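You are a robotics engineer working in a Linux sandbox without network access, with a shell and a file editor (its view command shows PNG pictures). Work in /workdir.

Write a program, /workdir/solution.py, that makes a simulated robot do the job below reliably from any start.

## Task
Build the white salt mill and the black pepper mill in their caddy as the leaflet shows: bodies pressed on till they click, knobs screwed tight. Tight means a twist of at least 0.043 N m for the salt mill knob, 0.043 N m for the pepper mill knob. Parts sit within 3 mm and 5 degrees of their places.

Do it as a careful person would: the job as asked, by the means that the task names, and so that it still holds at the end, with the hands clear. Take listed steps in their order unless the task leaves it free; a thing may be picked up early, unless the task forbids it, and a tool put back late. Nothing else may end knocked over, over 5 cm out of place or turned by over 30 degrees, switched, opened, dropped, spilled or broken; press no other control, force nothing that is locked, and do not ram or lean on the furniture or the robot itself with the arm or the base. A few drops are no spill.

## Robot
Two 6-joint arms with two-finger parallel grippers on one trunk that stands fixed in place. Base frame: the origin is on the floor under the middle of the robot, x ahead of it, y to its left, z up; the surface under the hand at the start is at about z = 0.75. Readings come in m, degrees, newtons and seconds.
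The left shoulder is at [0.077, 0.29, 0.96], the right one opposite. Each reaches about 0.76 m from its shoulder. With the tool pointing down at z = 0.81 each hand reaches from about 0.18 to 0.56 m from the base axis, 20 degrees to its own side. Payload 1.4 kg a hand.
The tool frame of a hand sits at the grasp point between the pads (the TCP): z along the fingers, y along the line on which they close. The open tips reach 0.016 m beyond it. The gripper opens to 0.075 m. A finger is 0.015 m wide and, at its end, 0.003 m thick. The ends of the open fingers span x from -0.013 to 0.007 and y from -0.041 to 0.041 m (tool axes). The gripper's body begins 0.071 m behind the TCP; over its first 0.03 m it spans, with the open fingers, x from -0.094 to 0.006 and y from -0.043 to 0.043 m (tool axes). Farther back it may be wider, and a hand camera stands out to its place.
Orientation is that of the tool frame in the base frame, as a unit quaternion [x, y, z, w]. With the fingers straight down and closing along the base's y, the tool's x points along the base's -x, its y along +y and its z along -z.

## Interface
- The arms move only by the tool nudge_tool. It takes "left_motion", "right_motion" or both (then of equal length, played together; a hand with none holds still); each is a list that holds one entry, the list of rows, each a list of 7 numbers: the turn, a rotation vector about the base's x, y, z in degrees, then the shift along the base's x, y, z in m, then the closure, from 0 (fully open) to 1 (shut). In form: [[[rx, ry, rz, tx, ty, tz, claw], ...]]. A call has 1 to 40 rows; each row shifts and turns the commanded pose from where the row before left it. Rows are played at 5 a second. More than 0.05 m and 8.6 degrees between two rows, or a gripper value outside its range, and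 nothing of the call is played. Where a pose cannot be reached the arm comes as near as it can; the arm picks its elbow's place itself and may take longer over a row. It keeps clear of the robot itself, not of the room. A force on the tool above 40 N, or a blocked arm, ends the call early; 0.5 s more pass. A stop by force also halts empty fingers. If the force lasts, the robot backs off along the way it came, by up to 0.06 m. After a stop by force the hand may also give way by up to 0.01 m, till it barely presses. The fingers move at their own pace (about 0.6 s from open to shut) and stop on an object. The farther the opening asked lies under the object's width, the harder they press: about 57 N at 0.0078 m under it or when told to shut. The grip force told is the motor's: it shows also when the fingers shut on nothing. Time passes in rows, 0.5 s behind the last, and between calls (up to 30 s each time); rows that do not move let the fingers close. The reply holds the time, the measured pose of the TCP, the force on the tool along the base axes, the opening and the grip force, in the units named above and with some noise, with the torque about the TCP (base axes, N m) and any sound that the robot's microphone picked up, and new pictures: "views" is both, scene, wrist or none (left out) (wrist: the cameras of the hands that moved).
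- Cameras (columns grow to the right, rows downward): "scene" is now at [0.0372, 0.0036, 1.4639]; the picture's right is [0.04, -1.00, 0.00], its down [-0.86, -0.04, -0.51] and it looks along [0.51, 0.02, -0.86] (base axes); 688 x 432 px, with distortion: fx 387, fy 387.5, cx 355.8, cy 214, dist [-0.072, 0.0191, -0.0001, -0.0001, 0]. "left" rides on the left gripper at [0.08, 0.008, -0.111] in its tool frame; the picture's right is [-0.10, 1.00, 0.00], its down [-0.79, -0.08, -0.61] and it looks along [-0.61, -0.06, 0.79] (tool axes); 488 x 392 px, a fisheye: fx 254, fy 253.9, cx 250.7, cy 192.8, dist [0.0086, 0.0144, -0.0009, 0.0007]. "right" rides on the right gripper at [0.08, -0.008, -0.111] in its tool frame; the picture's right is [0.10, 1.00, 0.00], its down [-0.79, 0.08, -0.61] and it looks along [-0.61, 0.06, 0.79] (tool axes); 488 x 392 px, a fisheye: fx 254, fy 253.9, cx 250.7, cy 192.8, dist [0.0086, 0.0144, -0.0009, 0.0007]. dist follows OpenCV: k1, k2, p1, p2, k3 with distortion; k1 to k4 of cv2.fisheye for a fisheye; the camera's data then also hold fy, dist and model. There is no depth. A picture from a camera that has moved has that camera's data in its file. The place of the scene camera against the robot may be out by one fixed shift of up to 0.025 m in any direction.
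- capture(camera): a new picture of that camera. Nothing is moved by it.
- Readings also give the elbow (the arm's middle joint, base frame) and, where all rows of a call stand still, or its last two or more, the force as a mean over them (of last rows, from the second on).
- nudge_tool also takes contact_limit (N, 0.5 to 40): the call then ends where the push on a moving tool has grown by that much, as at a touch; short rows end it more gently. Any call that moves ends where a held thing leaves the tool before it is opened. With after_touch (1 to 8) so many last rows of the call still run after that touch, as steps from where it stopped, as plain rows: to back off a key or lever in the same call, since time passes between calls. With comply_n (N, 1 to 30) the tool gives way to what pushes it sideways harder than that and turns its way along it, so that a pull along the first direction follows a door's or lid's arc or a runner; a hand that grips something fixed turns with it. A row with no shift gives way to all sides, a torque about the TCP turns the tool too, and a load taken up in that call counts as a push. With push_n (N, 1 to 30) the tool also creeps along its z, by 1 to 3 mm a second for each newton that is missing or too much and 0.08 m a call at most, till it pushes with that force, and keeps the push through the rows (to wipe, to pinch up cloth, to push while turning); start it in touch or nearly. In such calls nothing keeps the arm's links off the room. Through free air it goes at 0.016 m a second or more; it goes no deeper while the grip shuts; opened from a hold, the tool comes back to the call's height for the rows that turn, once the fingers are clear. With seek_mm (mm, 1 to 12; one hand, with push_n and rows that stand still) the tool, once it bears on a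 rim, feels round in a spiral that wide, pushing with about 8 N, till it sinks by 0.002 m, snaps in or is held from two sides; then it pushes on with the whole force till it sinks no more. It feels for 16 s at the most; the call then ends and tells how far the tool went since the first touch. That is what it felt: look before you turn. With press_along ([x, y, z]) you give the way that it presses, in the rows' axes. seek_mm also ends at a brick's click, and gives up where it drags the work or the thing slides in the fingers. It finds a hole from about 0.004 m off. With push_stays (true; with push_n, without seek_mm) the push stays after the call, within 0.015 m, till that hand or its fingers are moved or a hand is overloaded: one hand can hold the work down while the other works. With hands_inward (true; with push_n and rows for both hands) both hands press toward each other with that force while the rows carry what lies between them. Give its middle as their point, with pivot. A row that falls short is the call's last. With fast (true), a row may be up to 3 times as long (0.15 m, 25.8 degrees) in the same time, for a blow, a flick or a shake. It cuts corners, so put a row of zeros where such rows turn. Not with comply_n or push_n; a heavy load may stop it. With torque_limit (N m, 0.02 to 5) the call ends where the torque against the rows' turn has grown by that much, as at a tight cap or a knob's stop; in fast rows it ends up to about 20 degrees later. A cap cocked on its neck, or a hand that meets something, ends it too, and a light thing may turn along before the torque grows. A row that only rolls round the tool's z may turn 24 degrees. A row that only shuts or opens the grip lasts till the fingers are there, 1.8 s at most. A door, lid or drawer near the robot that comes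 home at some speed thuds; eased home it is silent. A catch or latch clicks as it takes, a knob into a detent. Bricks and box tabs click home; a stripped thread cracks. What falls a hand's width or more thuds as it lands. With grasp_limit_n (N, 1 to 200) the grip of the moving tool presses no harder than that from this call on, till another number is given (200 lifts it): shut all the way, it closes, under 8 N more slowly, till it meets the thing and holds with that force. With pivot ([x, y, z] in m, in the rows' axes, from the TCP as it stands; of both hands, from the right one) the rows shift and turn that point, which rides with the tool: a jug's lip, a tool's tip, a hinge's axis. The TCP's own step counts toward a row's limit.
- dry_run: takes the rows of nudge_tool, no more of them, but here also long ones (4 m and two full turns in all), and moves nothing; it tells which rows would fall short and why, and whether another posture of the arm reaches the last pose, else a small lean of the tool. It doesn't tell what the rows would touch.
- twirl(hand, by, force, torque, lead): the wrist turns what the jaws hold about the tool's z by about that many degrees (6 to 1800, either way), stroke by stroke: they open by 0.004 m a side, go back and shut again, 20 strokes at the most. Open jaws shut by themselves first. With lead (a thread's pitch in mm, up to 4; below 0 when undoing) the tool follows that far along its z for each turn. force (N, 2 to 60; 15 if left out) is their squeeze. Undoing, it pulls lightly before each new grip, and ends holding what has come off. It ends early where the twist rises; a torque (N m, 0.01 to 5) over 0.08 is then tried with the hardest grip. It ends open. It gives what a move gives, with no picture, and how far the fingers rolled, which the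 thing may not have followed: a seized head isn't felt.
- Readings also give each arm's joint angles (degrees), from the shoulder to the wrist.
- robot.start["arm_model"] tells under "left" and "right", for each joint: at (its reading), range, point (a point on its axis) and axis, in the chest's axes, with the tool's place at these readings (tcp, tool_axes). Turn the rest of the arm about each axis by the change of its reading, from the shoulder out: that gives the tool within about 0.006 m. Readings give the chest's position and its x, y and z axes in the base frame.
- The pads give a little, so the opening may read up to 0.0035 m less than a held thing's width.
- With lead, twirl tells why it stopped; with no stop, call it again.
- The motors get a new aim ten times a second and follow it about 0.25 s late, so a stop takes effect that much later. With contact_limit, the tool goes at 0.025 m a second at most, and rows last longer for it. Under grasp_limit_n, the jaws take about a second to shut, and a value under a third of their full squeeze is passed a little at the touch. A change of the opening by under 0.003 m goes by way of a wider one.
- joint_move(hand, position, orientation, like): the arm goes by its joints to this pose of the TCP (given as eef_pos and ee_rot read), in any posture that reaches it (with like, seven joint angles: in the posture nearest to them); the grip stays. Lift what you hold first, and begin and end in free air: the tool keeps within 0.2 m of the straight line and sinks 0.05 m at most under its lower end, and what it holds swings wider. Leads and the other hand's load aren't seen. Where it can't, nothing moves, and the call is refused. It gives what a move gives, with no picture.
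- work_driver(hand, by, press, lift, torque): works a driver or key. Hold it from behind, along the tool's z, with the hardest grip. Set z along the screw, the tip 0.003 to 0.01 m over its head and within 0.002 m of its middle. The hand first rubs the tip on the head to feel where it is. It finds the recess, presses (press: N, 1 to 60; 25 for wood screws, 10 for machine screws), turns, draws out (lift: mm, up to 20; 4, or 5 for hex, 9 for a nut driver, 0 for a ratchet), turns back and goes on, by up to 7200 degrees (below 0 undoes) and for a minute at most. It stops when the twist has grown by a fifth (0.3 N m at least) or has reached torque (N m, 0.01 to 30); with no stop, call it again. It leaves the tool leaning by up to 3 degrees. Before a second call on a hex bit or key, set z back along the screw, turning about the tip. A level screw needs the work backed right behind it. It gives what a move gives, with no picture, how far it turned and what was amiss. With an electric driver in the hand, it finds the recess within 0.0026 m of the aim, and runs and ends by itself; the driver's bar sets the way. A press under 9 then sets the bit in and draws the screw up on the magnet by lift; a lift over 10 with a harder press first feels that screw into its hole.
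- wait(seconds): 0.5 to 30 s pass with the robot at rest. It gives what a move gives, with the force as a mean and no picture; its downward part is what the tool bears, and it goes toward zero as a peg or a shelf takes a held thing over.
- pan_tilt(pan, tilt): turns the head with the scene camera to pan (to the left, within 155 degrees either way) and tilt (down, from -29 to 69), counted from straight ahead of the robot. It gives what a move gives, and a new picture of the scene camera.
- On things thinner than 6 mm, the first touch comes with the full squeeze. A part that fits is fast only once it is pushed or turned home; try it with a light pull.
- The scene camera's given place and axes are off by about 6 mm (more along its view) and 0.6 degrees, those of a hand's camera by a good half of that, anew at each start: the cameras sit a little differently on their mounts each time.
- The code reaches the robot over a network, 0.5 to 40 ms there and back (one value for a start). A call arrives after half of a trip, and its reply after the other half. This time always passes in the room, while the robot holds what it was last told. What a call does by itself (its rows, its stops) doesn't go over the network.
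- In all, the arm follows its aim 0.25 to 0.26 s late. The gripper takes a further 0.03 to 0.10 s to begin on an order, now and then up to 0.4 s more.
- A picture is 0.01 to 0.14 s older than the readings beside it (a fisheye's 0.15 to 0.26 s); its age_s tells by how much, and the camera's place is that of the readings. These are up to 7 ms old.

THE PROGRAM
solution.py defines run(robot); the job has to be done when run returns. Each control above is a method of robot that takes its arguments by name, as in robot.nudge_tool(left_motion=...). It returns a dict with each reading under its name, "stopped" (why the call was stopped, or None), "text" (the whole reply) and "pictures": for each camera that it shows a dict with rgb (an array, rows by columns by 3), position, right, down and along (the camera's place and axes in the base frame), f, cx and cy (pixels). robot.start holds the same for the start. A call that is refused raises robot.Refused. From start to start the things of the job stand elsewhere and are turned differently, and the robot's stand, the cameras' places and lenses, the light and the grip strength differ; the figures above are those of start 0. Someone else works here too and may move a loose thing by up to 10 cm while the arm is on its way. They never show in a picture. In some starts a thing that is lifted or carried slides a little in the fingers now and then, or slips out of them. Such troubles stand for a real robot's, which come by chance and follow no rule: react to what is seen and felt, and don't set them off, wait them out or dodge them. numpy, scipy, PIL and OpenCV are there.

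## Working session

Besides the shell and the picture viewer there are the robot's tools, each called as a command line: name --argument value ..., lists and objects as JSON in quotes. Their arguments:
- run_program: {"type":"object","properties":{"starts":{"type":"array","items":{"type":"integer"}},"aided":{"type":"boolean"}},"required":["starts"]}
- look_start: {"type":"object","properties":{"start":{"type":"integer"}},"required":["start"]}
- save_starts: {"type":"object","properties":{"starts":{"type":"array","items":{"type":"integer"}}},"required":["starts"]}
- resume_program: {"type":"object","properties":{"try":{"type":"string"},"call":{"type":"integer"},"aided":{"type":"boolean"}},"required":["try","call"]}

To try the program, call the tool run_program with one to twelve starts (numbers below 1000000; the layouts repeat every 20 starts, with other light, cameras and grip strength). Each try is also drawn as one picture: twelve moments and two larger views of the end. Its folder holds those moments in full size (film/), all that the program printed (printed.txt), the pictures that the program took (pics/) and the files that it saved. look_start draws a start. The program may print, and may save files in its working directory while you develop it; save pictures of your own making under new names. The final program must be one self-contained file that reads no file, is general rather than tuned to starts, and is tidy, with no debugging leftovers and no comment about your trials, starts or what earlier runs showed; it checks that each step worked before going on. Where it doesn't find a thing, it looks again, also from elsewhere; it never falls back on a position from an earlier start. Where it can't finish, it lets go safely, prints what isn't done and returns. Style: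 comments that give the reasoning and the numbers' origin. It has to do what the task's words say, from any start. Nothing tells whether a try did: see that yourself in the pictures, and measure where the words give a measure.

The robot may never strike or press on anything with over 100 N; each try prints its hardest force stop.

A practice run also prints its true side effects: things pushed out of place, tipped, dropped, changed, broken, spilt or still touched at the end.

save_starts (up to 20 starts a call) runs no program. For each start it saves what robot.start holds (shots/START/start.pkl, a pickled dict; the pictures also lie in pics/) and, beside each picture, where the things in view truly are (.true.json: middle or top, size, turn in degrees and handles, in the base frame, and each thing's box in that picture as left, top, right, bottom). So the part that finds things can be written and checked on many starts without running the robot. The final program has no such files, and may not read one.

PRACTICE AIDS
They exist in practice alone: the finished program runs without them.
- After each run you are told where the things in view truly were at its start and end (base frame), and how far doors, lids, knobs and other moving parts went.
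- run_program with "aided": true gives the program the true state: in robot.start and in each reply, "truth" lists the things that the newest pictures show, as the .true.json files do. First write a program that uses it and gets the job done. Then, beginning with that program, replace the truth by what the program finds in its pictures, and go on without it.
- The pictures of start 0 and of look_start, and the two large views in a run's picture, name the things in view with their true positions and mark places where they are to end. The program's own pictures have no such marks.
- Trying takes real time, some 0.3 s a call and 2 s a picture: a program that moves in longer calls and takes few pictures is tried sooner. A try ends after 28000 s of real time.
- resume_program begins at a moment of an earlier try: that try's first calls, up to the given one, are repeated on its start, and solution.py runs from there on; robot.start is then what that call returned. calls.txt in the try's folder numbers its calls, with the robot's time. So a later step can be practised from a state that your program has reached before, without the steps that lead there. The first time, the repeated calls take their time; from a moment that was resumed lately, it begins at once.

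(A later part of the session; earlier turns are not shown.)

run_program --starts '[196,197,198,199,200,201,202,203,204,205,210,213]'

```text
start 196: the program ran to its end; ended at 1340 s after 575 calls; force stops 0; side effects: none; picture: runs/042_start196/film.png
truly, at the start (base frame, m): mill caddy middle [0.519, 0.077, 0.759], turned -82.0 degrees; salt mill foot middle [0.4, 0.388, 0.759], turned -119.0 degrees; salt grinder shaft middle [0.622, 0.177, 0.819], turned -86.0 degrees; salt grinder ring middle [0.525, 0.294, 0.757], turned -58.0 degrees; mill spring middle [0.465, 0.243, 0.758], turned -110.0 degrees; salt mill head middle [0.532, -0.107, 0.767], turned -28.0 degrees; pepper mill foot middle [0.395, -0.266, 0.759], turned 152.0 degrees; pepper grinder shaft middle [0.626, 0.117, 0.819], turned -86.0 degrees; pepper grinder ring middle [0.408, 0.094, 0.757], turned -91.0 degrees; mill spring middle [0.458, -0.053, 0.758], turned 96.0 degrees; pepper mill head middle [0.617, 0.001, 0.767], turned -102.0 degrees; salt mill body middle [0.388, 0.204, 0.794], turned -59.0 degrees; salt mill knob middle [0.652, 0.232, 0.758], turned -14.0 degrees; pepper mill body middle [0.337, 0.004, 0.794], turned -107.0 degrees; pepper mill knob middle [0.324, -0.114, 0.758], turned 13.0 degrees; shaft holder middle [0.624, 0.147, 0.756], turned -86.0 degrees
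truly, at the end (base frame, m): mill caddy middle [0.519, 0.077, 0.759], turned -82.0 degrees; salt mill foot middle [0.517, 0.12, 0.77], turned -168.0 degrees; salt mill head middle [0.516, 0.12, 0.872], turned 59.0 degrees; pepper mill foot middle [0.529, 0.035, 0.77], turned 166.0 degrees; pepper mill head middle [0.53, 0.036, 0.872], turned -100.0 degrees; salt mill body middle [0.517, 0.12, 0.817], turned -84.0 degrees; salt mill knob middle [0.516, 0.12, 0.898], turned 41.0 degrees; pepper mill body middle [0.529, 0.035, 0.817], turned -82.0 degrees; pepper mill knob middle [0.53, 0.036, 0.898], turned 83.0 degrees; juicer jug middle [0.504, -0.473, 0.78], turned -174.0 degrees; pulp sweep middle [0.572, -0.356, 0.757], turned -40.0 degrees
The salt knob took a twist of 0.11 N m.
The pepper knob took a twist of 0.13 N m.
Both mills are built, and their knobs are tight.

start 197: the program ran to its end; ended at 1307 s after 573 calls; force stops 0; side effects: none; picture: runs/042_start197/film.png
truly, at the start (base frame, m): mill caddy middle [0.391, 0.143, 0.759], turned -157.0 degrees; salt mill foot middle [0.402, 0.459, 0.759], turned -75.0 degrees; salt grinder shaft middle [0.571, 0.235, 0.819], turned -82.0 degrees; salt grinder ring middle [0.476, 0.348, 0.757], turned -37.0 degrees; mill spring middle [0.458, 0.241, 0.758], turned 173.0 degrees; salt mill head middle [0.582, 0.102, 0.767], turned -176.0 degrees; pepper mill foot middle [0.684, -0.214, 0.759], turned 51.0 degrees; pepper grinder shaft middle [0.579, 0.176, 0.819], turned -82.0 degrees; pepper grinder ring middle [0.631, -0.01, 0.757], turned 82.0 degrees; mill spring middle [0.473, -0.154, 0.758], turned 105.0 degrees; pepper mill head middle [0.402, -0.083, 0.767],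 turned -75.0 degrees; salt mill body middle [0.397, 0.007, 0.794], turned -2.0 degrees; salt mill knob middle [0.42, 0.34, 0.758], turned -158.0 degrees; pepper mill body middle [0.66, -0.091, 0.794], turned -164.0 degrees; pepper mill knob middle [0.431, -0.199, 0.758], turned -37.0 degrees; juicer jug middle [0.504, -0.423, 0.78], turned -174.0 degrees
truly, at the end (base frame, m): mill caddy middle [0.391, 0.143, 0.759], turned -157.0 degrees; salt mill foot middle [0.433, 0.156, 0.77], turned -139.0 degrees; salt mill head middle [0.433, 0.156, 0.872], turned -147.0 degrees; pepper mill foot middle [0.353, 0.122, 0.77], turned 89.0 degrees; pepper mill head middle [0.354, 0.122, 0.872], turned -29.0 degrees; salt mill body middle [0.433, 0.156, 0.817], turned -4.0 degrees; salt mill knob middle [0.433, 0.156, 0.898], turned 155.0 degrees; pepper mill body middle [0.353, 0.122, 0.817], turned -140.0 degrees; pepper mill knob middle [0.354, 0.122, 0.898], turned -13.0 degrees; juicer jug middle [0.504, -0.423, 0.78], turned -174.0 degrees; pulp sweep middle [0.572, -0.306, 0.757], turned -40.0 degrees
The salt knob took a twist of 0.10 N m.
The pepper knob took a twist of 0.09 N m.
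Both mills are built, and their knobs are tight.

start 198: the program ran to its end; ended at 1385 s after 606 calls; force stops 0; side effects: none; picture: runs/042_start198/film.png
truly, at the start (base frame, m): mill caddy middle [0.508, -0.216, 0.759], turned -176.0 degrees; salt mill foot middle [0.68, 0.249, 0.759], turned 107.0 degrees; salt grinder shaft middle [0.478, -0.062, 0.819], turned -103.0 degrees; salt grinder ring middle [0.477, 0.327, 0.757], turned -92.0 degrees; mill spring middle [0.412, 0.185, 0.758], turned -143.0 degrees; salt mill head middle [0.484, 0.207, 0.767], turned 77.0 degrees; pepper mill foot middle [0.354, -0.173, 0.759], turned -143.0 degrees; pepper grinder shaft middle [0.465, -0.121, 0.819], turned -103.0 degrees; pepper grinder ring middle [0.531, -0.338, 0.757], turned -169.0 degrees; mill spring middle [0.295, -0.275, 0.758], turned 18.0 degrees; pepper mill head middle [0.39, 0.034, 0.767], turned 29.0 degrees; salt mill body middle [0.509, 0.057, 0.794], turned 26.0 degrees; salt mill knob middle [0.323, 0.219, 0.758], turned 6.0 degrees; pepper mill body middle [0.592, 0.085, 0.794], turned 87.0 degrees; pepper mill knob middle [0.349, -0.237, 0.758], turned 178.0 degrees; shaft holder middle [0.471, -0.091, 0.756], turned -103.0 degrees
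truly, at the end (base frame, m): mill caddy middle [0.508, -0.216, 0.759], turned -177.0 degrees; salt mill foot middle [0.552, -0.218, 0.77], turned 19.0 degrees; salt mill head middle [0.552, -0.218, 0.872], turned 36.0 degrees; pepper mill foot middle [0.465, -0.222, 0.77], turned 168.0 degrees; pepper mill head middle [0.465, -0.222, 0.872], turned -32.0 degrees; salt mill body middle [0.552, -0.218, 0.817], turned -8.0 degrees; salt mill knob middle [0.552, -0.218, 0.898], turned -84.0 degrees; pepper mill body middle [0.465, -0.222, 0.817], turned 38.0 degrees; pepper mill knob middle [0.465, -0.221, 0.898], turned 152.0 degrees; shaft holder middle [0.471, -0.091, 0.756], turned -103.0 degrees
Trying to fit the salt foot: the fingers didn't close on the salt foot.
The salt knob took a twist of 0.09 N m.
The pepper knob took a twist of 0.10 N m.
Both mills are built, and their knobs are tight.

start 199: the program ran to its end; ended at 1452 s after 671 calls; force stops 0; side effects: none; picture: runs/042_start199/film.png
truly, at the start (base frame, m): mill caddy middle [0.538, 0.04, 0.759], turned -89.0 degrees; salt mill foot middle [0.328, 0.389, 0.759], turned 25.0 degrees; salt grinder shaft middle [0.631, 0.035, 0.819], turned -81.0 degrees; salt grinder ring middle [0.401, 0.079, 0.757], turned 51.0 degrees; mill spring middle [0.563, 0.167, 0.758], turned 94.0 degrees; salt mill head middle [0.535, -0.109, 0.767], turned 81.0 degrees; pepper mill foot middle [0.653, -0.198, 0.759], turned -175.0 degrees; pepper grinder shaft middle [0.64, -0.025, 0.819], turned -81.0 degrees; pepper grinder ring middle [0.553, -0.186, 0.757], turned -87.0 degrees; mill spring middle [0.378, -0.321, 0.758], turned 108.0 degrees; pepper mill head middle [0.619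, 0.233, 0.767], turned 9.0 degrees; salt mill body middle [0.557, 0.361, 0.794], turned -158.0 degrees; salt mill knob middle [0.412, 0.228, 0.758], turned 136.0 degrees; pepper mill body middle [0.387, -0.136, 0.794], turned -169.0 degrees; pepper mill knob middle [0.476, -0.141, 0.758], turned -16.0 degrees; juicer jug middle [0.554, -0.523, 0.78], turned -174.0 degrees
truly, at the end (base frame, m): mill caddy middle [0.538, 0.04, 0.759], turned -89.0 degrees; salt mill foot middle [0.541, 0.083, 0.77], turned -36.0 degrees; salt mill head middle [0.54, 0.083, 0.872], turned 158.0 degrees; pepper mill foot middle [0.543, -0.003, 0.77], turned -127.0 degrees; pepper mill head middle [0.544, -0.003, 0.872], turned 172.0 degrees; salt mill body middle [0.541, 0.083, 0.817], turned 151.0 degrees; salt mill knob middle [0.54, 0.083, 0.898], turned 179.0 degrees; pepper mill body middle [0.543, -0.003, 0.817], turned 175.0 degrees; pepper mill knob middle [0.544, -0.003, 0.898], turned 133.0 degrees
Trying to fit the pepper foot: the pepper foot is gripped too low.
Trying to screw down the pepper knob: stopped in row 3 (left hand): the held thing left the tool; the commanded pose is now the measured one.
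The salt knob took a twist of 0.10 N m.
The pepper knob took a twist of 0.13 N m.
Both mills are built, and their knobs are tight.

start 200: the program ran to its end; ended at 1531 s after 660 calls; force stops 0; side effects: none; picture: runs/042_start200/film.png
truly, at the start (base frame, m): mill caddy middle [0.483, 0.021, 0.759], turned -98.0 degrees; salt mill foot middle [0.351, 0.374, 0.759], turned 117.0 degrees; salt grinder shaft middle [0.602, 0.116, 0.819], turned -85.0 degrees; salt grinder ring middle [0.374, 0.208, 0.757], turned 6.0 degrees; mill spring middle [0.466, 0.304, 0.758], turned -174.0 degrees; salt mill head middle [0.481, 0.174, 0.767], turned 67.0 degrees; pepper mill foot middle [0.404, -0.304, 0.759], turned -149.0 degrees; pepper grinder shaft middle [0.608, 0.056, 0.819], turned -85.0 degrees; pepper grinder ring middle [0.493, -0.244, 0.757], turned -154.0 degrees; mill spring middle [0.558, -0.175, 0.758], turned 142.0 degrees; pepper mill head middle [0.27, -0.086, 0.767], turned 156.0 degrees; salt mill body middle [0.324, 0.127, 0.794], turned -174.0 degrees; salt mill knob middle [0.503, 0.381, 0.758], turned -170.0 degrees; pepper mill body middle [0.57, -0.123, 0.794], turned 95.0 degrees; pepper mill knob middle [0.483, -0.132, 0.758], turned 139.0 degrees; juicer jug middle [0.504, -0.523, 0.78], turned -174.0 degrees
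truly, at the end (base frame, m): mill caddy middle [0.483, 0.021, 0.759], turned -98.0 degrees; salt mill foot middle [0.492, 0.063, 0.77], turned 62.0 degrees; salt mill head middle [0.492, 0.063, 0.872], turned 135.0 degrees; pepper mill foot middle [0.481, -0.022, 0.77], turned -125.0 degrees; pepper mill head middle [0.482, -0.022, 0.872], turned -150.0 degrees; salt mill body middle [0.492, 0.063, 0.817], turned 169.0 degrees; salt mill knob middle [0.491, 0.063, 0.898], turned -95.0 degrees; pepper mill body middle [0.481, -0.022, 0.817], turned 93.0 degrees; pepper mill knob middle [0.482, -0.022, 0.898], turned -179.0 degrees; juicer jug middle [0.504, -0.523, 0.78], turned -174.0 degrees; pulp sweep middle [0.572, -0.406, 0.757], turned -40.0 degrees
The salt knob took a twist of 0.13 N m.
The pepper knob took a twist of 0.11 N m.
Both mills are built, and their knobs are tight.

start 201: the program ran to its end; ended at 1252 s after 519 calls; force stops 0; side effects: none; picture: runs/042_start201/film.png
truly, at the start (base frame, m): mill caddy middle [0.34, -0.107, 0.759], turned 167.0 degrees; salt mill foot middle [0.49, -0.027, 0.759], turned -98.0 degrees; salt grinder shaft middle [0.601, -0.163, 0.819], turned -107.0 degrees; salt grinder ring middle [0.37, 0.253, 0.757], turned -171.0 degrees; mill spring middle [0.383, -0.014, 0.758], turned -125.0 degrees; salt mill head middle [0.593, 0.054, 0.767], turned 131.0 degrees; pepper mill foot middle [0.363, -0.42, 0.759], turned -158.0 degrees; pepper grinder shaft middle [0.583, -0.22, 0.819], turned -107.0 degrees; pepper grinder ring middle [0.57, -0.051, 0.757], turned 27.0 degrees; mill spring middle [0.389, -0.212, 0.758], turned -160.0 degrees; pepper mill head middle [0.484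, -0.355, 0.767], turned 155.0 degrees; salt mill body middle [0.475, 0.333, 0.794], turned -19.0 degrees; salt mill knob middle [0.66, 0.179, 0.758], turned -106.0 degrees; pepper mill body middle [0.486, -0.267, 0.794], turned -77.0 degrees; shaft holder middle [0.592, -0.192, 0.756], turned -107.0 degrees; pulp sweep middle [0.572, -0.506, 0.757], turned -40.0 degrees
truly, at the end (base frame, m): mill caddy middle [0.34, -0.107, 0.759], turned 167.0 degrees; salt mill foot middle [0.381, -0.122, 0.77], turned -116.0 degrees; salt mill head middle [0.38, -0.122, 0.872], turned 110.0 degrees; pepper mill foot middle [0.297, -0.101, 0.77], turned -132.0 degrees; pepper mill head middle [0.297, -0.101, 0.872], turned -138.0 degrees; salt mill body middle [0.381, -0.122, 0.817], turned -53.0 degrees; salt mill knob middle [0.38, -0.122, 0.898], turned -168.0 degrees; pepper mill body middle [0.297, -0.101, 0.817], turned -14.0 degrees; pepper mill knob middle [0.297, -0.101, 0.898], turned 49.0 degrees
Trying to fit the salt body: something near the salt body has been moved.
The salt knob took a twist of 0.12 N m.
The pepper knob took a twist of 0.16 N m.
Both mills are built, and their knobs are tight.

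start 202: the program ran to its end; ended at 1353 s after 606 calls; force stops 0; side effects: none; picture: runs/042_start202/film.png
truly, at the start (base frame, m): mill caddy middle [0.493, -0.043, 0.759], turned -92.0 degrees; salt mill foot middle [0.535, 0.314, 0.759], turned -156.0 degrees; salt grinder shaft middle [0.609, 0.098, 0.819], turned -77.0 degrees; salt grinder ring middle [0.372, 0.391, 0.757], turned 4.0 degrees; mill spring middle [0.485, 0.14, 0.758], turned 82.0 degrees; salt mill head middle [0.328, 0.1, 0.767], turned -28.0 degrees; pepper mill foot middle [0.487, -0.236, 0.759], turned 139.0 degrees; pepper grinder shaft middle [0.622, 0.04, 0.819], turned -77.0 degrees; pepper grinder ring middle [0.407, -0.34, 0.757], turned 103.0 degrees; pepper mill head middle [0.649, -0.104, 0.767], turned 175.0 degrees; salt mill body middle [0.447, 0.319, 0.794], turned 58.0 degrees; salt mill knob middle [0.564, 0.23, 0.758], turned -11.0 degrees; pepper mill body middle [0.337, -0.002, 0.794], turned -5.0 degrees; pepper mill knob middle [0.387, -0.131, 0.758], turned -97.0 degrees; shaft holder middle [0.616, 0.069, 0.756], turned -77.0 degrees
truly, at the end (base frame, m): mill caddy middle [0.493, -0.044, 0.759], turned -92.0 degrees; salt mill foot middle [0.498, -0.001, 0.77], turned 113.0 degrees; salt mill head middle [0.497, -0.001, 0.872], turned -32.0 degrees; pepper mill foot middle [0.495, -0.087, 0.77], turned 172.0 degrees; pepper mill head middle [0.495, -0.087, 0.872], turned -120.0 degrees; salt mill body middle [0.498, -0.001, 0.817], turned -4.0 degrees; salt mill knob middle [0.498, -0.001, 0.898], turned 1.0 degrees; pepper mill body middle [0.495, -0.087, 0.817], turned -35.0 degrees; pepper mill knob middle [0.495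, -0.087, 0.898], turned -86.0 degrees; juicer jug middle [0.504, -0.523, 0.78], turned -174.0 degrees; pulp sweep middle [0.572, -0.406, 0.757], turned -40.0 degrees
The salt knob took a twist of 0.16 N m.
The pepper knob took a twist of 0.12 N m.
Both mills are built, and their knobs are tight.

start 203: the program ran to its end; ended at 1328 s after 582 calls; force stops 0; side effects: none; picture: runs/042_start203/film.png
truly, at the start (base frame, m): mill caddy middle [0.553, -0.242, 0.759], turned -169.0 degrees; salt mill foot middle [0.557, 0.29, 0.759], turned 177.0 degrees; salt grinder shaft middle [0.488, -0.002, 0.819], turned -96.0 degrees; salt grinder ring middle [0.611, 0.176, 0.757], turned 111.0 degrees; mill spring middle [0.598, 0.08, 0.758], turned -75.0 degrees; salt mill head middle [0.372, 0.019, 0.767], turned 129.0 degrees; pepper mill foot middle [0.309, -0.133, 0.759], turned -108.0 degrees; pepper grinder shaft middle [0.482, -0.061, 0.819], turned -96.0 degrees; pepper grinder ring middle [0.395, -0.254, 0.757], turned -99.0 degrees; mill spring middle [0.507, -0.158, 0.758], turned -58.0 degrees; pepper mill head middle [0.407, 0.131, 0.767], turned 76.0 degrees; salt mill body middle [0.392, -0.08, 0.794], turned 176.0 degrees; salt mill knob middle [0.523, 0.161, 0.758], turned -135.0 degrees; pepper mill body middle [0.475, -0.371, 0.794], turned 23.0 degrees; pepper mill knob middle [0.562, -0.332, 0.758], turned -13.0 degrees; juicer jug middle [0.504, -0.623, 0.78], turned -174.0 degrees
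truly, at the end (base frame, m): mill caddy middle [0.554, -0.242, 0.759], turned -169.0 degrees; salt mill foot middle [0.597, -0.238, 0.77], turned 61.0 degrees; salt mill head middle [0.596, -0.239, 0.872], turned 164.0 degrees; pepper mill foot middle [0.513, -0.254, 0.77], turned -144.0 degrees; pepper mill head middle [0.513, -0.255, 0.872], turned 110.0 degrees; salt mill body middle [0.597, -0.238, 0.817], turned 134.0 degrees; salt mill knob middle [0.596, -0.239, 0.898], turned -124.0 degrees; pepper mill body middle [0.513, -0.254, 0.817], turned 23.0 degrees; pepper mill knob middle [0.513, -0.255, 0.898], turned 35.0 degrees
The salt knob took a twist of 0.13 N m.
The pepper knob took a twist of 0.13 N m.
Both mills are built, and their knobs are tight.

start 204: the program ran to its end; ended at 1233 s after 527 calls; force stops 0; side effects: none; picture: runs/042_start204/film.png
truly, at the start (base frame, m): mill caddy middle [0.356, -0.012, 0.759], turned 177.0 degrees; salt mill foot middle [0.504, 0.215, 0.759], turned 128.0 degrees; salt grinder shaft middle [0.525, 0.117, 0.819], turned -87.0 degrees; salt grinder ring middle [0.695, 0.358, 0.757], turned -3.0 degrees; mill spring middle [0.425, 0.164, 0.758], turned 1.0 degrees; salt mill head middle [0.615, 0.033, 0.767], turned 9.0 degrees; pepper mill foot middle [0.384, -0.246, 0.759], turned -7.0 degrees; pepper grinder shaft middle [0.528, 0.057, 0.819], turned -87.0 degrees; pepper grinder ring middle [0.586, -0.246, 0.757], turned -12.0 degrees; mill spring middle [0.703, -0.303, 0.758], turned -147.0 degrees; pepper mill head middle [0.531, -0.154, 0.767], turned 16.0 degrees; salt mill body middle [0.516, 0.319, 0.794], turned -105.0 degrees; salt mill knob middle [0.405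, 0.124, 0.758], turned -29.0 degrees; pepper mill body middle [0.53, -0.034, 0.794], turned 167.0 degrees; pepper mill knob middle [0.502, -0.241, 0.758], turned 51.0 degrees; shaft holder middle [0.527, 0.087, 0.756], turned -87.0 degrees
truly, at the end (base frame, m): mill caddy middle [0.356, -0.012, 0.759], turned 177.0 degrees; salt mill foot middle [0.399, -0.017, 0.77], turned 17.0 degrees; salt mill head middle [0.399, -0.016, 0.872], turned 82.0 degrees; pepper mill foot middle [0.313, -0.014, 0.77], turned -2.0 degrees; pepper mill head middle [0.313, -0.015, 0.872], turned 73.0 degrees; salt mill body middle [0.399, -0.017, 0.817], turned -158.0 degrees; salt mill knob middle [0.399, -0.016, 0.898], turned -18.0 degrees; pepper mill body middle [0.313, -0.014, 0.817], turned 166.0 degrees; pepper mill knob middle [0.313, -0.015, 0.898], turned 81.0 degrees; juicer jug middle [0.504, -0.523, 0.78], turned -174.0 degrees
The salt knob took a twist of 0.10 N m.
The pepper knob took a twist of 0.09 N m.
Both mills are built, and their knobs are tight.

start 205: the program ran to its end; ended at 1360 s after 604 calls; force stops 0; side effects: none; picture: runs/042_start205/film.png
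truly, at the start (base frame, m): mill caddy middle [0.488, -0.098, 0.759], turned -3.0 degrees; salt mill foot middle [0.577, 0.204, 0.759], turned -87.0 degrees; salt grinder shaft middle [0.648, 0.073, 0.819], turned -78.0 degrees; salt grinder ring middle [0.335, 0.251, 0.757], turned -48.0 degrees; mill spring middle [0.502, 0.104, 0.758], turned -36.0 degrees; salt mill head middle [0.533, 0.046, 0.767], turned 30.0 degrees; pepper mill foot middle [0.535, -0.277, 0.759], turned -101.0 degrees; pepper grinder shaft middle [0.66, 0.014, 0.819], turned -78.0 degrees; pepper grinder ring middle [0.577, -0.184, 0.757], turned 103.0 degrees; mill spring middle [0.627, -0.199, 0.758], turned -126.0 degrees; pepper mill head middle [0.305, -0.201, 0.767], turned -164.0 degrees; salt mill body middle [0.377, 0.039, 0.794], turned 107.0 degrees; salt mill knob middle [0.326, 0.159, 0.758], turned 30.0 degrees; pepper mill body middle [0.734, -0.287, 0.794], turned -25.0 degrees; pepper mill knob middle [0.407, -0.323, 0.758], turned -172.0 degrees; pulp sweep middle [0.622, -0.456, 0.757], turned -40.0 degrees
truly, at the end (base frame, m): mill caddy middle [0.488, -0.098, 0.759], turned -3.0 degrees; salt mill foot middle [0.444, -0.091, 0.77], turned -122.0 degrees; salt mill head middle [0.444, -0.091, 0.872], turned 33.0 degrees; pepper mill head middle [0.531, -0.096, 0.872], turned -152.0 degrees; salt mill body middle [0.444, -0.091, 0.817], turned 78.0 degrees; salt mill knob middle [0.444, -0.091, 0.898], turned 15.0 degrees; pepper mill body middle [0.531, -0.096, 0.817], turned 40.0 degrees; pepper mill knob middle [0.531, -0.096, 0.898], turned -107.0 degrees
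Trying to fit the pepper ring: something near the pepper ring has been moved.
The salt knob took a twist of 0.17 N m.
The pepper knob took a twist of 0.13 N m.
Both mills are built, and their knobs are tight.

start 210: the program ran to its end; ended at 1279 s after 546 calls; force stops 0; side effects: none; picture: runs/042_start210/film.png
truly, at the start (base frame, m): mill caddy middle [0.371, -0.117, 0.759], turned -101.0 degrees; salt mill foot middle [0.656, 0.0, 0.759], turned 146.0 degrees; salt grinder shaft middle [0.655, -0.09, 0.819], turned -77.0 degrees; salt grinder ring middle [0.515, 0.252, 0.757], turned -31.0 degrees; mill spring middle [0.539, 0.139, 0.758], turned 174.0 degrees; salt mill head middle [0.64, 0.187, 0.767], turned 74.0 degrees; pepper mill foot middle [0.45, -0.366, 0.759], turned 105.0 degrees; pepper grinder shaft middle [0.668, -0.149, 0.819], turned -77.0 degrees; pepper grinder ring middle [0.501, -0.091, 0.757], turned 174.0 degrees; mill spring middle [0.51, -0.191, 0.758], turned -66.0 degrees; pepper mill head middle [0.514, -0.517, 0.767], turned 34.0 degrees; salt mill body middle [0.48, 0.004, 0.794], turned 74.0 degrees; salt mill knob middle [0.493, 0.168, 0.758], turned -154.0 degrees; pepper mill body middle [0.586, -0.413, 0.794], turned 82.0 degrees; pepper mill knob middle [0.579, -0.218, 0.758], turned 93.0 degrees; shaft holder middle [0.662, -0.119, 0.756], turned -77.0 degrees
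truly, at the end (base frame, m): mill caddy middle [0.371, -0.117, 0.759], turned -101.0 degrees; salt mill foot middle [0.383, -0.075, 0.77], turned 143.0 degrees; salt mill head middle [0.383, -0.075, 0.872], turned 35.0 degrees; pepper mill foot middle [0.366, -0.16, 0.77], turned 140.0 degrees; pepper mill head middle [0.366, -0.161, 0.872], turned 71.0 degrees; salt mill body middle [0.383, -0.075, 0.817], turned 74.0 degrees; salt mill knob middle [0.383, -0.075, 0.898], turned 150.0 degrees; pepper mill body middle [0.366, -0.16, 0.817], turned 106.0 degrees; pepper mill knob middle [0.366, -0.161, 0.898], turned 94.0 degrees
Trying to fit the pepper ring: something near the pepper ring has been moved.
The salt knob took a twist of 0.10 N m.
The pepper knob took a twist of 0.10 N m.
Both mills are built, and their knobs are tight.

start 213: the program ran to its end; ended at 1337 s after 607 calls; force stops 0; side effects: none; picture: runs/042_start213/film.png
truly, at the start (base frame, m): mill caddy middle [0.532, 0.145, 0.759], turned -102.0 degrees; salt mill foot middle [0.432, 0.373, 0.759], turned 4.0 degrees; salt grinder shaft middle [0.635, 0.048, 0.819], turned -90.0 degrees; salt grinder ring middle [0.338, 0.244, 0.757], turned 49.0 degrees; mill spring middle [0.593, 0.264, 0.758], turned 107.0 degrees; salt mill head middle [0.659, 0.284, 0.767], turned -3.0 degrees; pepper mill foot middle [0.528, -0.004, 0.759], turned 70.0 degrees; pepper grinder shaft middle [0.635, -0.012, 0.819], turned -90.0 degrees; pepper grinder ring middle [0.529, -0.169, 0.757], turned 36.0 degrees; mill spring middle [0.525, -0.334, 0.758], turned 147.0 degrees; pepper mill head middle [0.66, 0.164, 0.767], turned 120.0 degrees; salt mill body middle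 [0.345, 0.12, 0.794], turned -121.0 degrees; salt mill knob middle [0.427, 0.034, 0.758], turned 88.0 degrees; pepper mill body middle [0.607, -0.187, 0.794], turned -51.0 degrees; pepper mill knob middle [0.419, -0.082, 0.758], turned -71.0 degrees; shaft holder middle [0.635, 0.018, 0.756], turned -90.0 degrees
truly, at the end (base frame, m): mill caddy middle [0.532, 0.145, 0.759], turned -102.0 degrees; salt mill foot middle [0.545, 0.186, 0.77], turned -47.0 degrees; salt mill head middle [0.546, 0.186, 0.872], turned 30.0 degrees; pepper mill foot middle [0.527, 0.102, 0.77], turned 58.0 degrees; pepper mill head middle [0.527, 0.102, 0.872], turned -105.0 degrees; salt mill body middle [0.545, 0.186, 0.817], turned -124.0 degrees; salt mill knob middle [0.546, 0.186, 0.898], turned 141.0 degrees; pepper mill body middle [0.527, 0.102, 0.817], turned -45.0 degrees; pepper mill knob middle [0.527, 0.102, 0.898], turned -5.0 degrees
Trying to tighten the salt knob: no room to turn the salt knob.
The salt knob took a twist of 0.09 N m.
The pepper knob took a twist of 0.10 N m.
Both mills are built, and their knobs are tight.
```

```bash
cd /workdir && md5sum solution.py tmp/v36/solution.py runs/042_start213/solution.py && grep -n -i "open(\|pickle\|truth\|say(\|trial run\|start [0-9]" solution.py; grep -h "Trying\|Not done\|Clearing" runs/042_*/printed.txt; grep -h "twist" runs/042_*/printed.txt | awk '{print $8}' | sort -n | sed -n '1p;$p'
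```

```text
472f502e22f7b4a61c61391d66ce4445  solution.py
472f502e22f7b4a61c61391d66ce4445  tmp/v36/solution.py
472f502e22f7b4a61c61391d66ce4445  runs/042_start213/solution.py
Trying to fit the salt foot: the fingers didn't close on the salt foot.
Trying to fit the pepper foot: the pepper foot is gripped too low.
Trying to screw down the pepper knob: stopped in row 3 (left hand): the held thing left the tool; the commanded pose is now the measured one.
Trying to fit the salt body: something near the salt body has been moved.
Trying to fit the pepper ring: something near the pepper ring has been moved.
Trying to fit the pepper ring: something near the pepper ring has been moved.
Trying to tighten the salt knob: no room to turn the salt knob.
0.09
0.17
```

View /workdir/runs/042_start199/film.png

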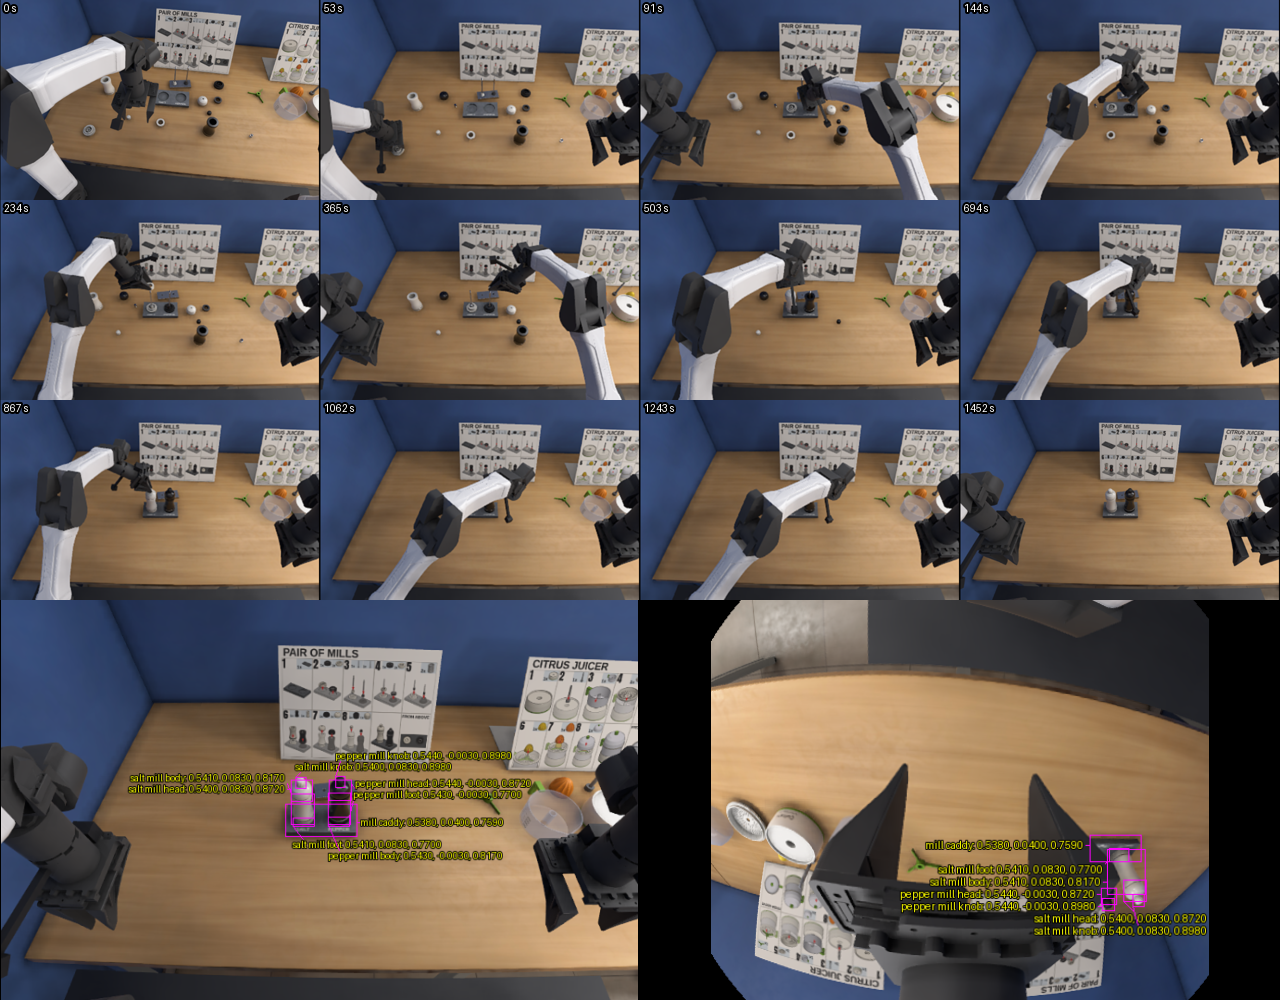

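View /workdir/runs/042_start213/film.png

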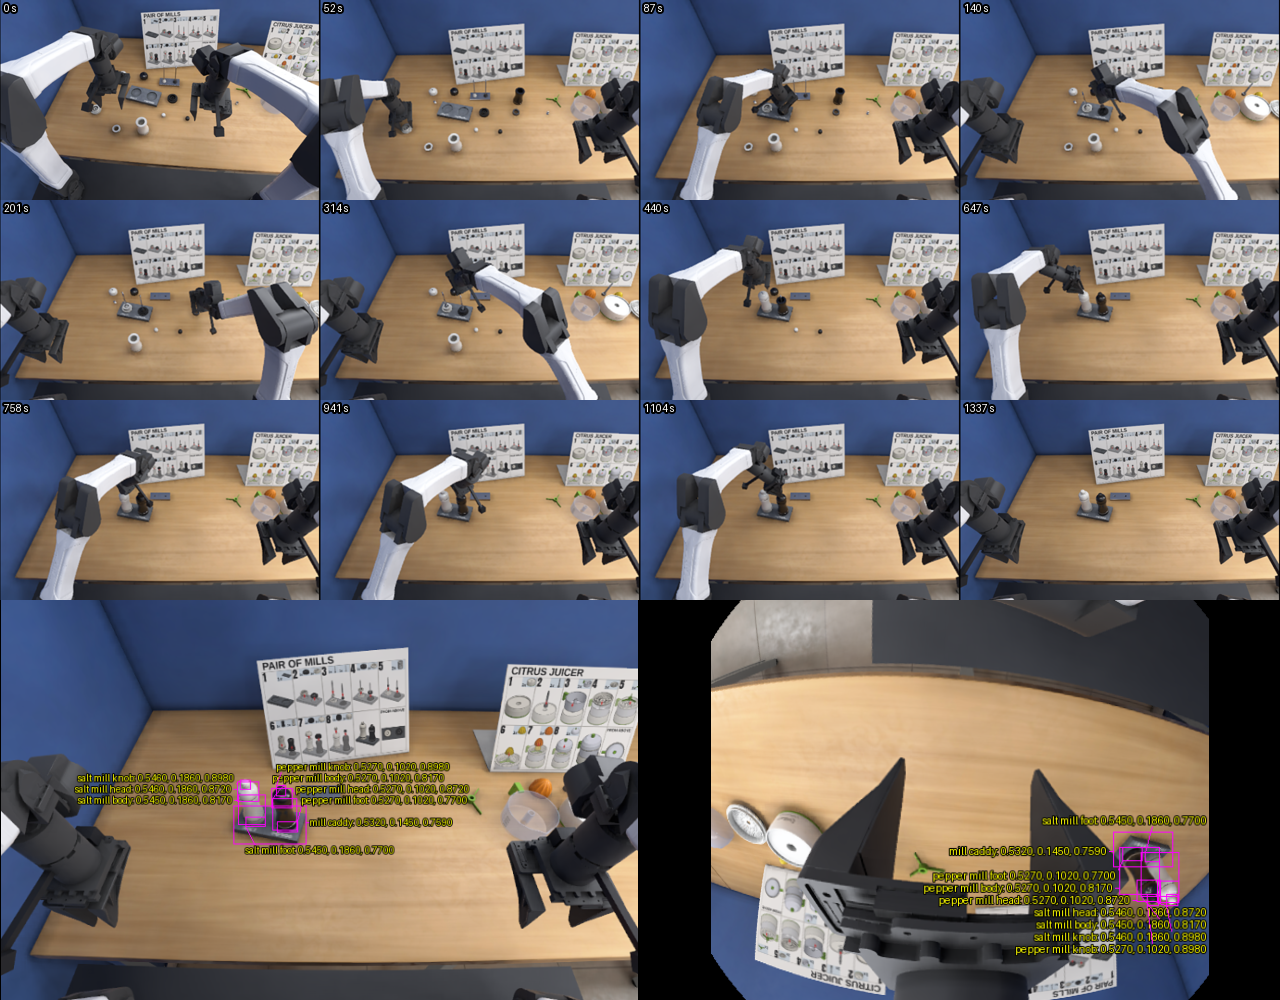

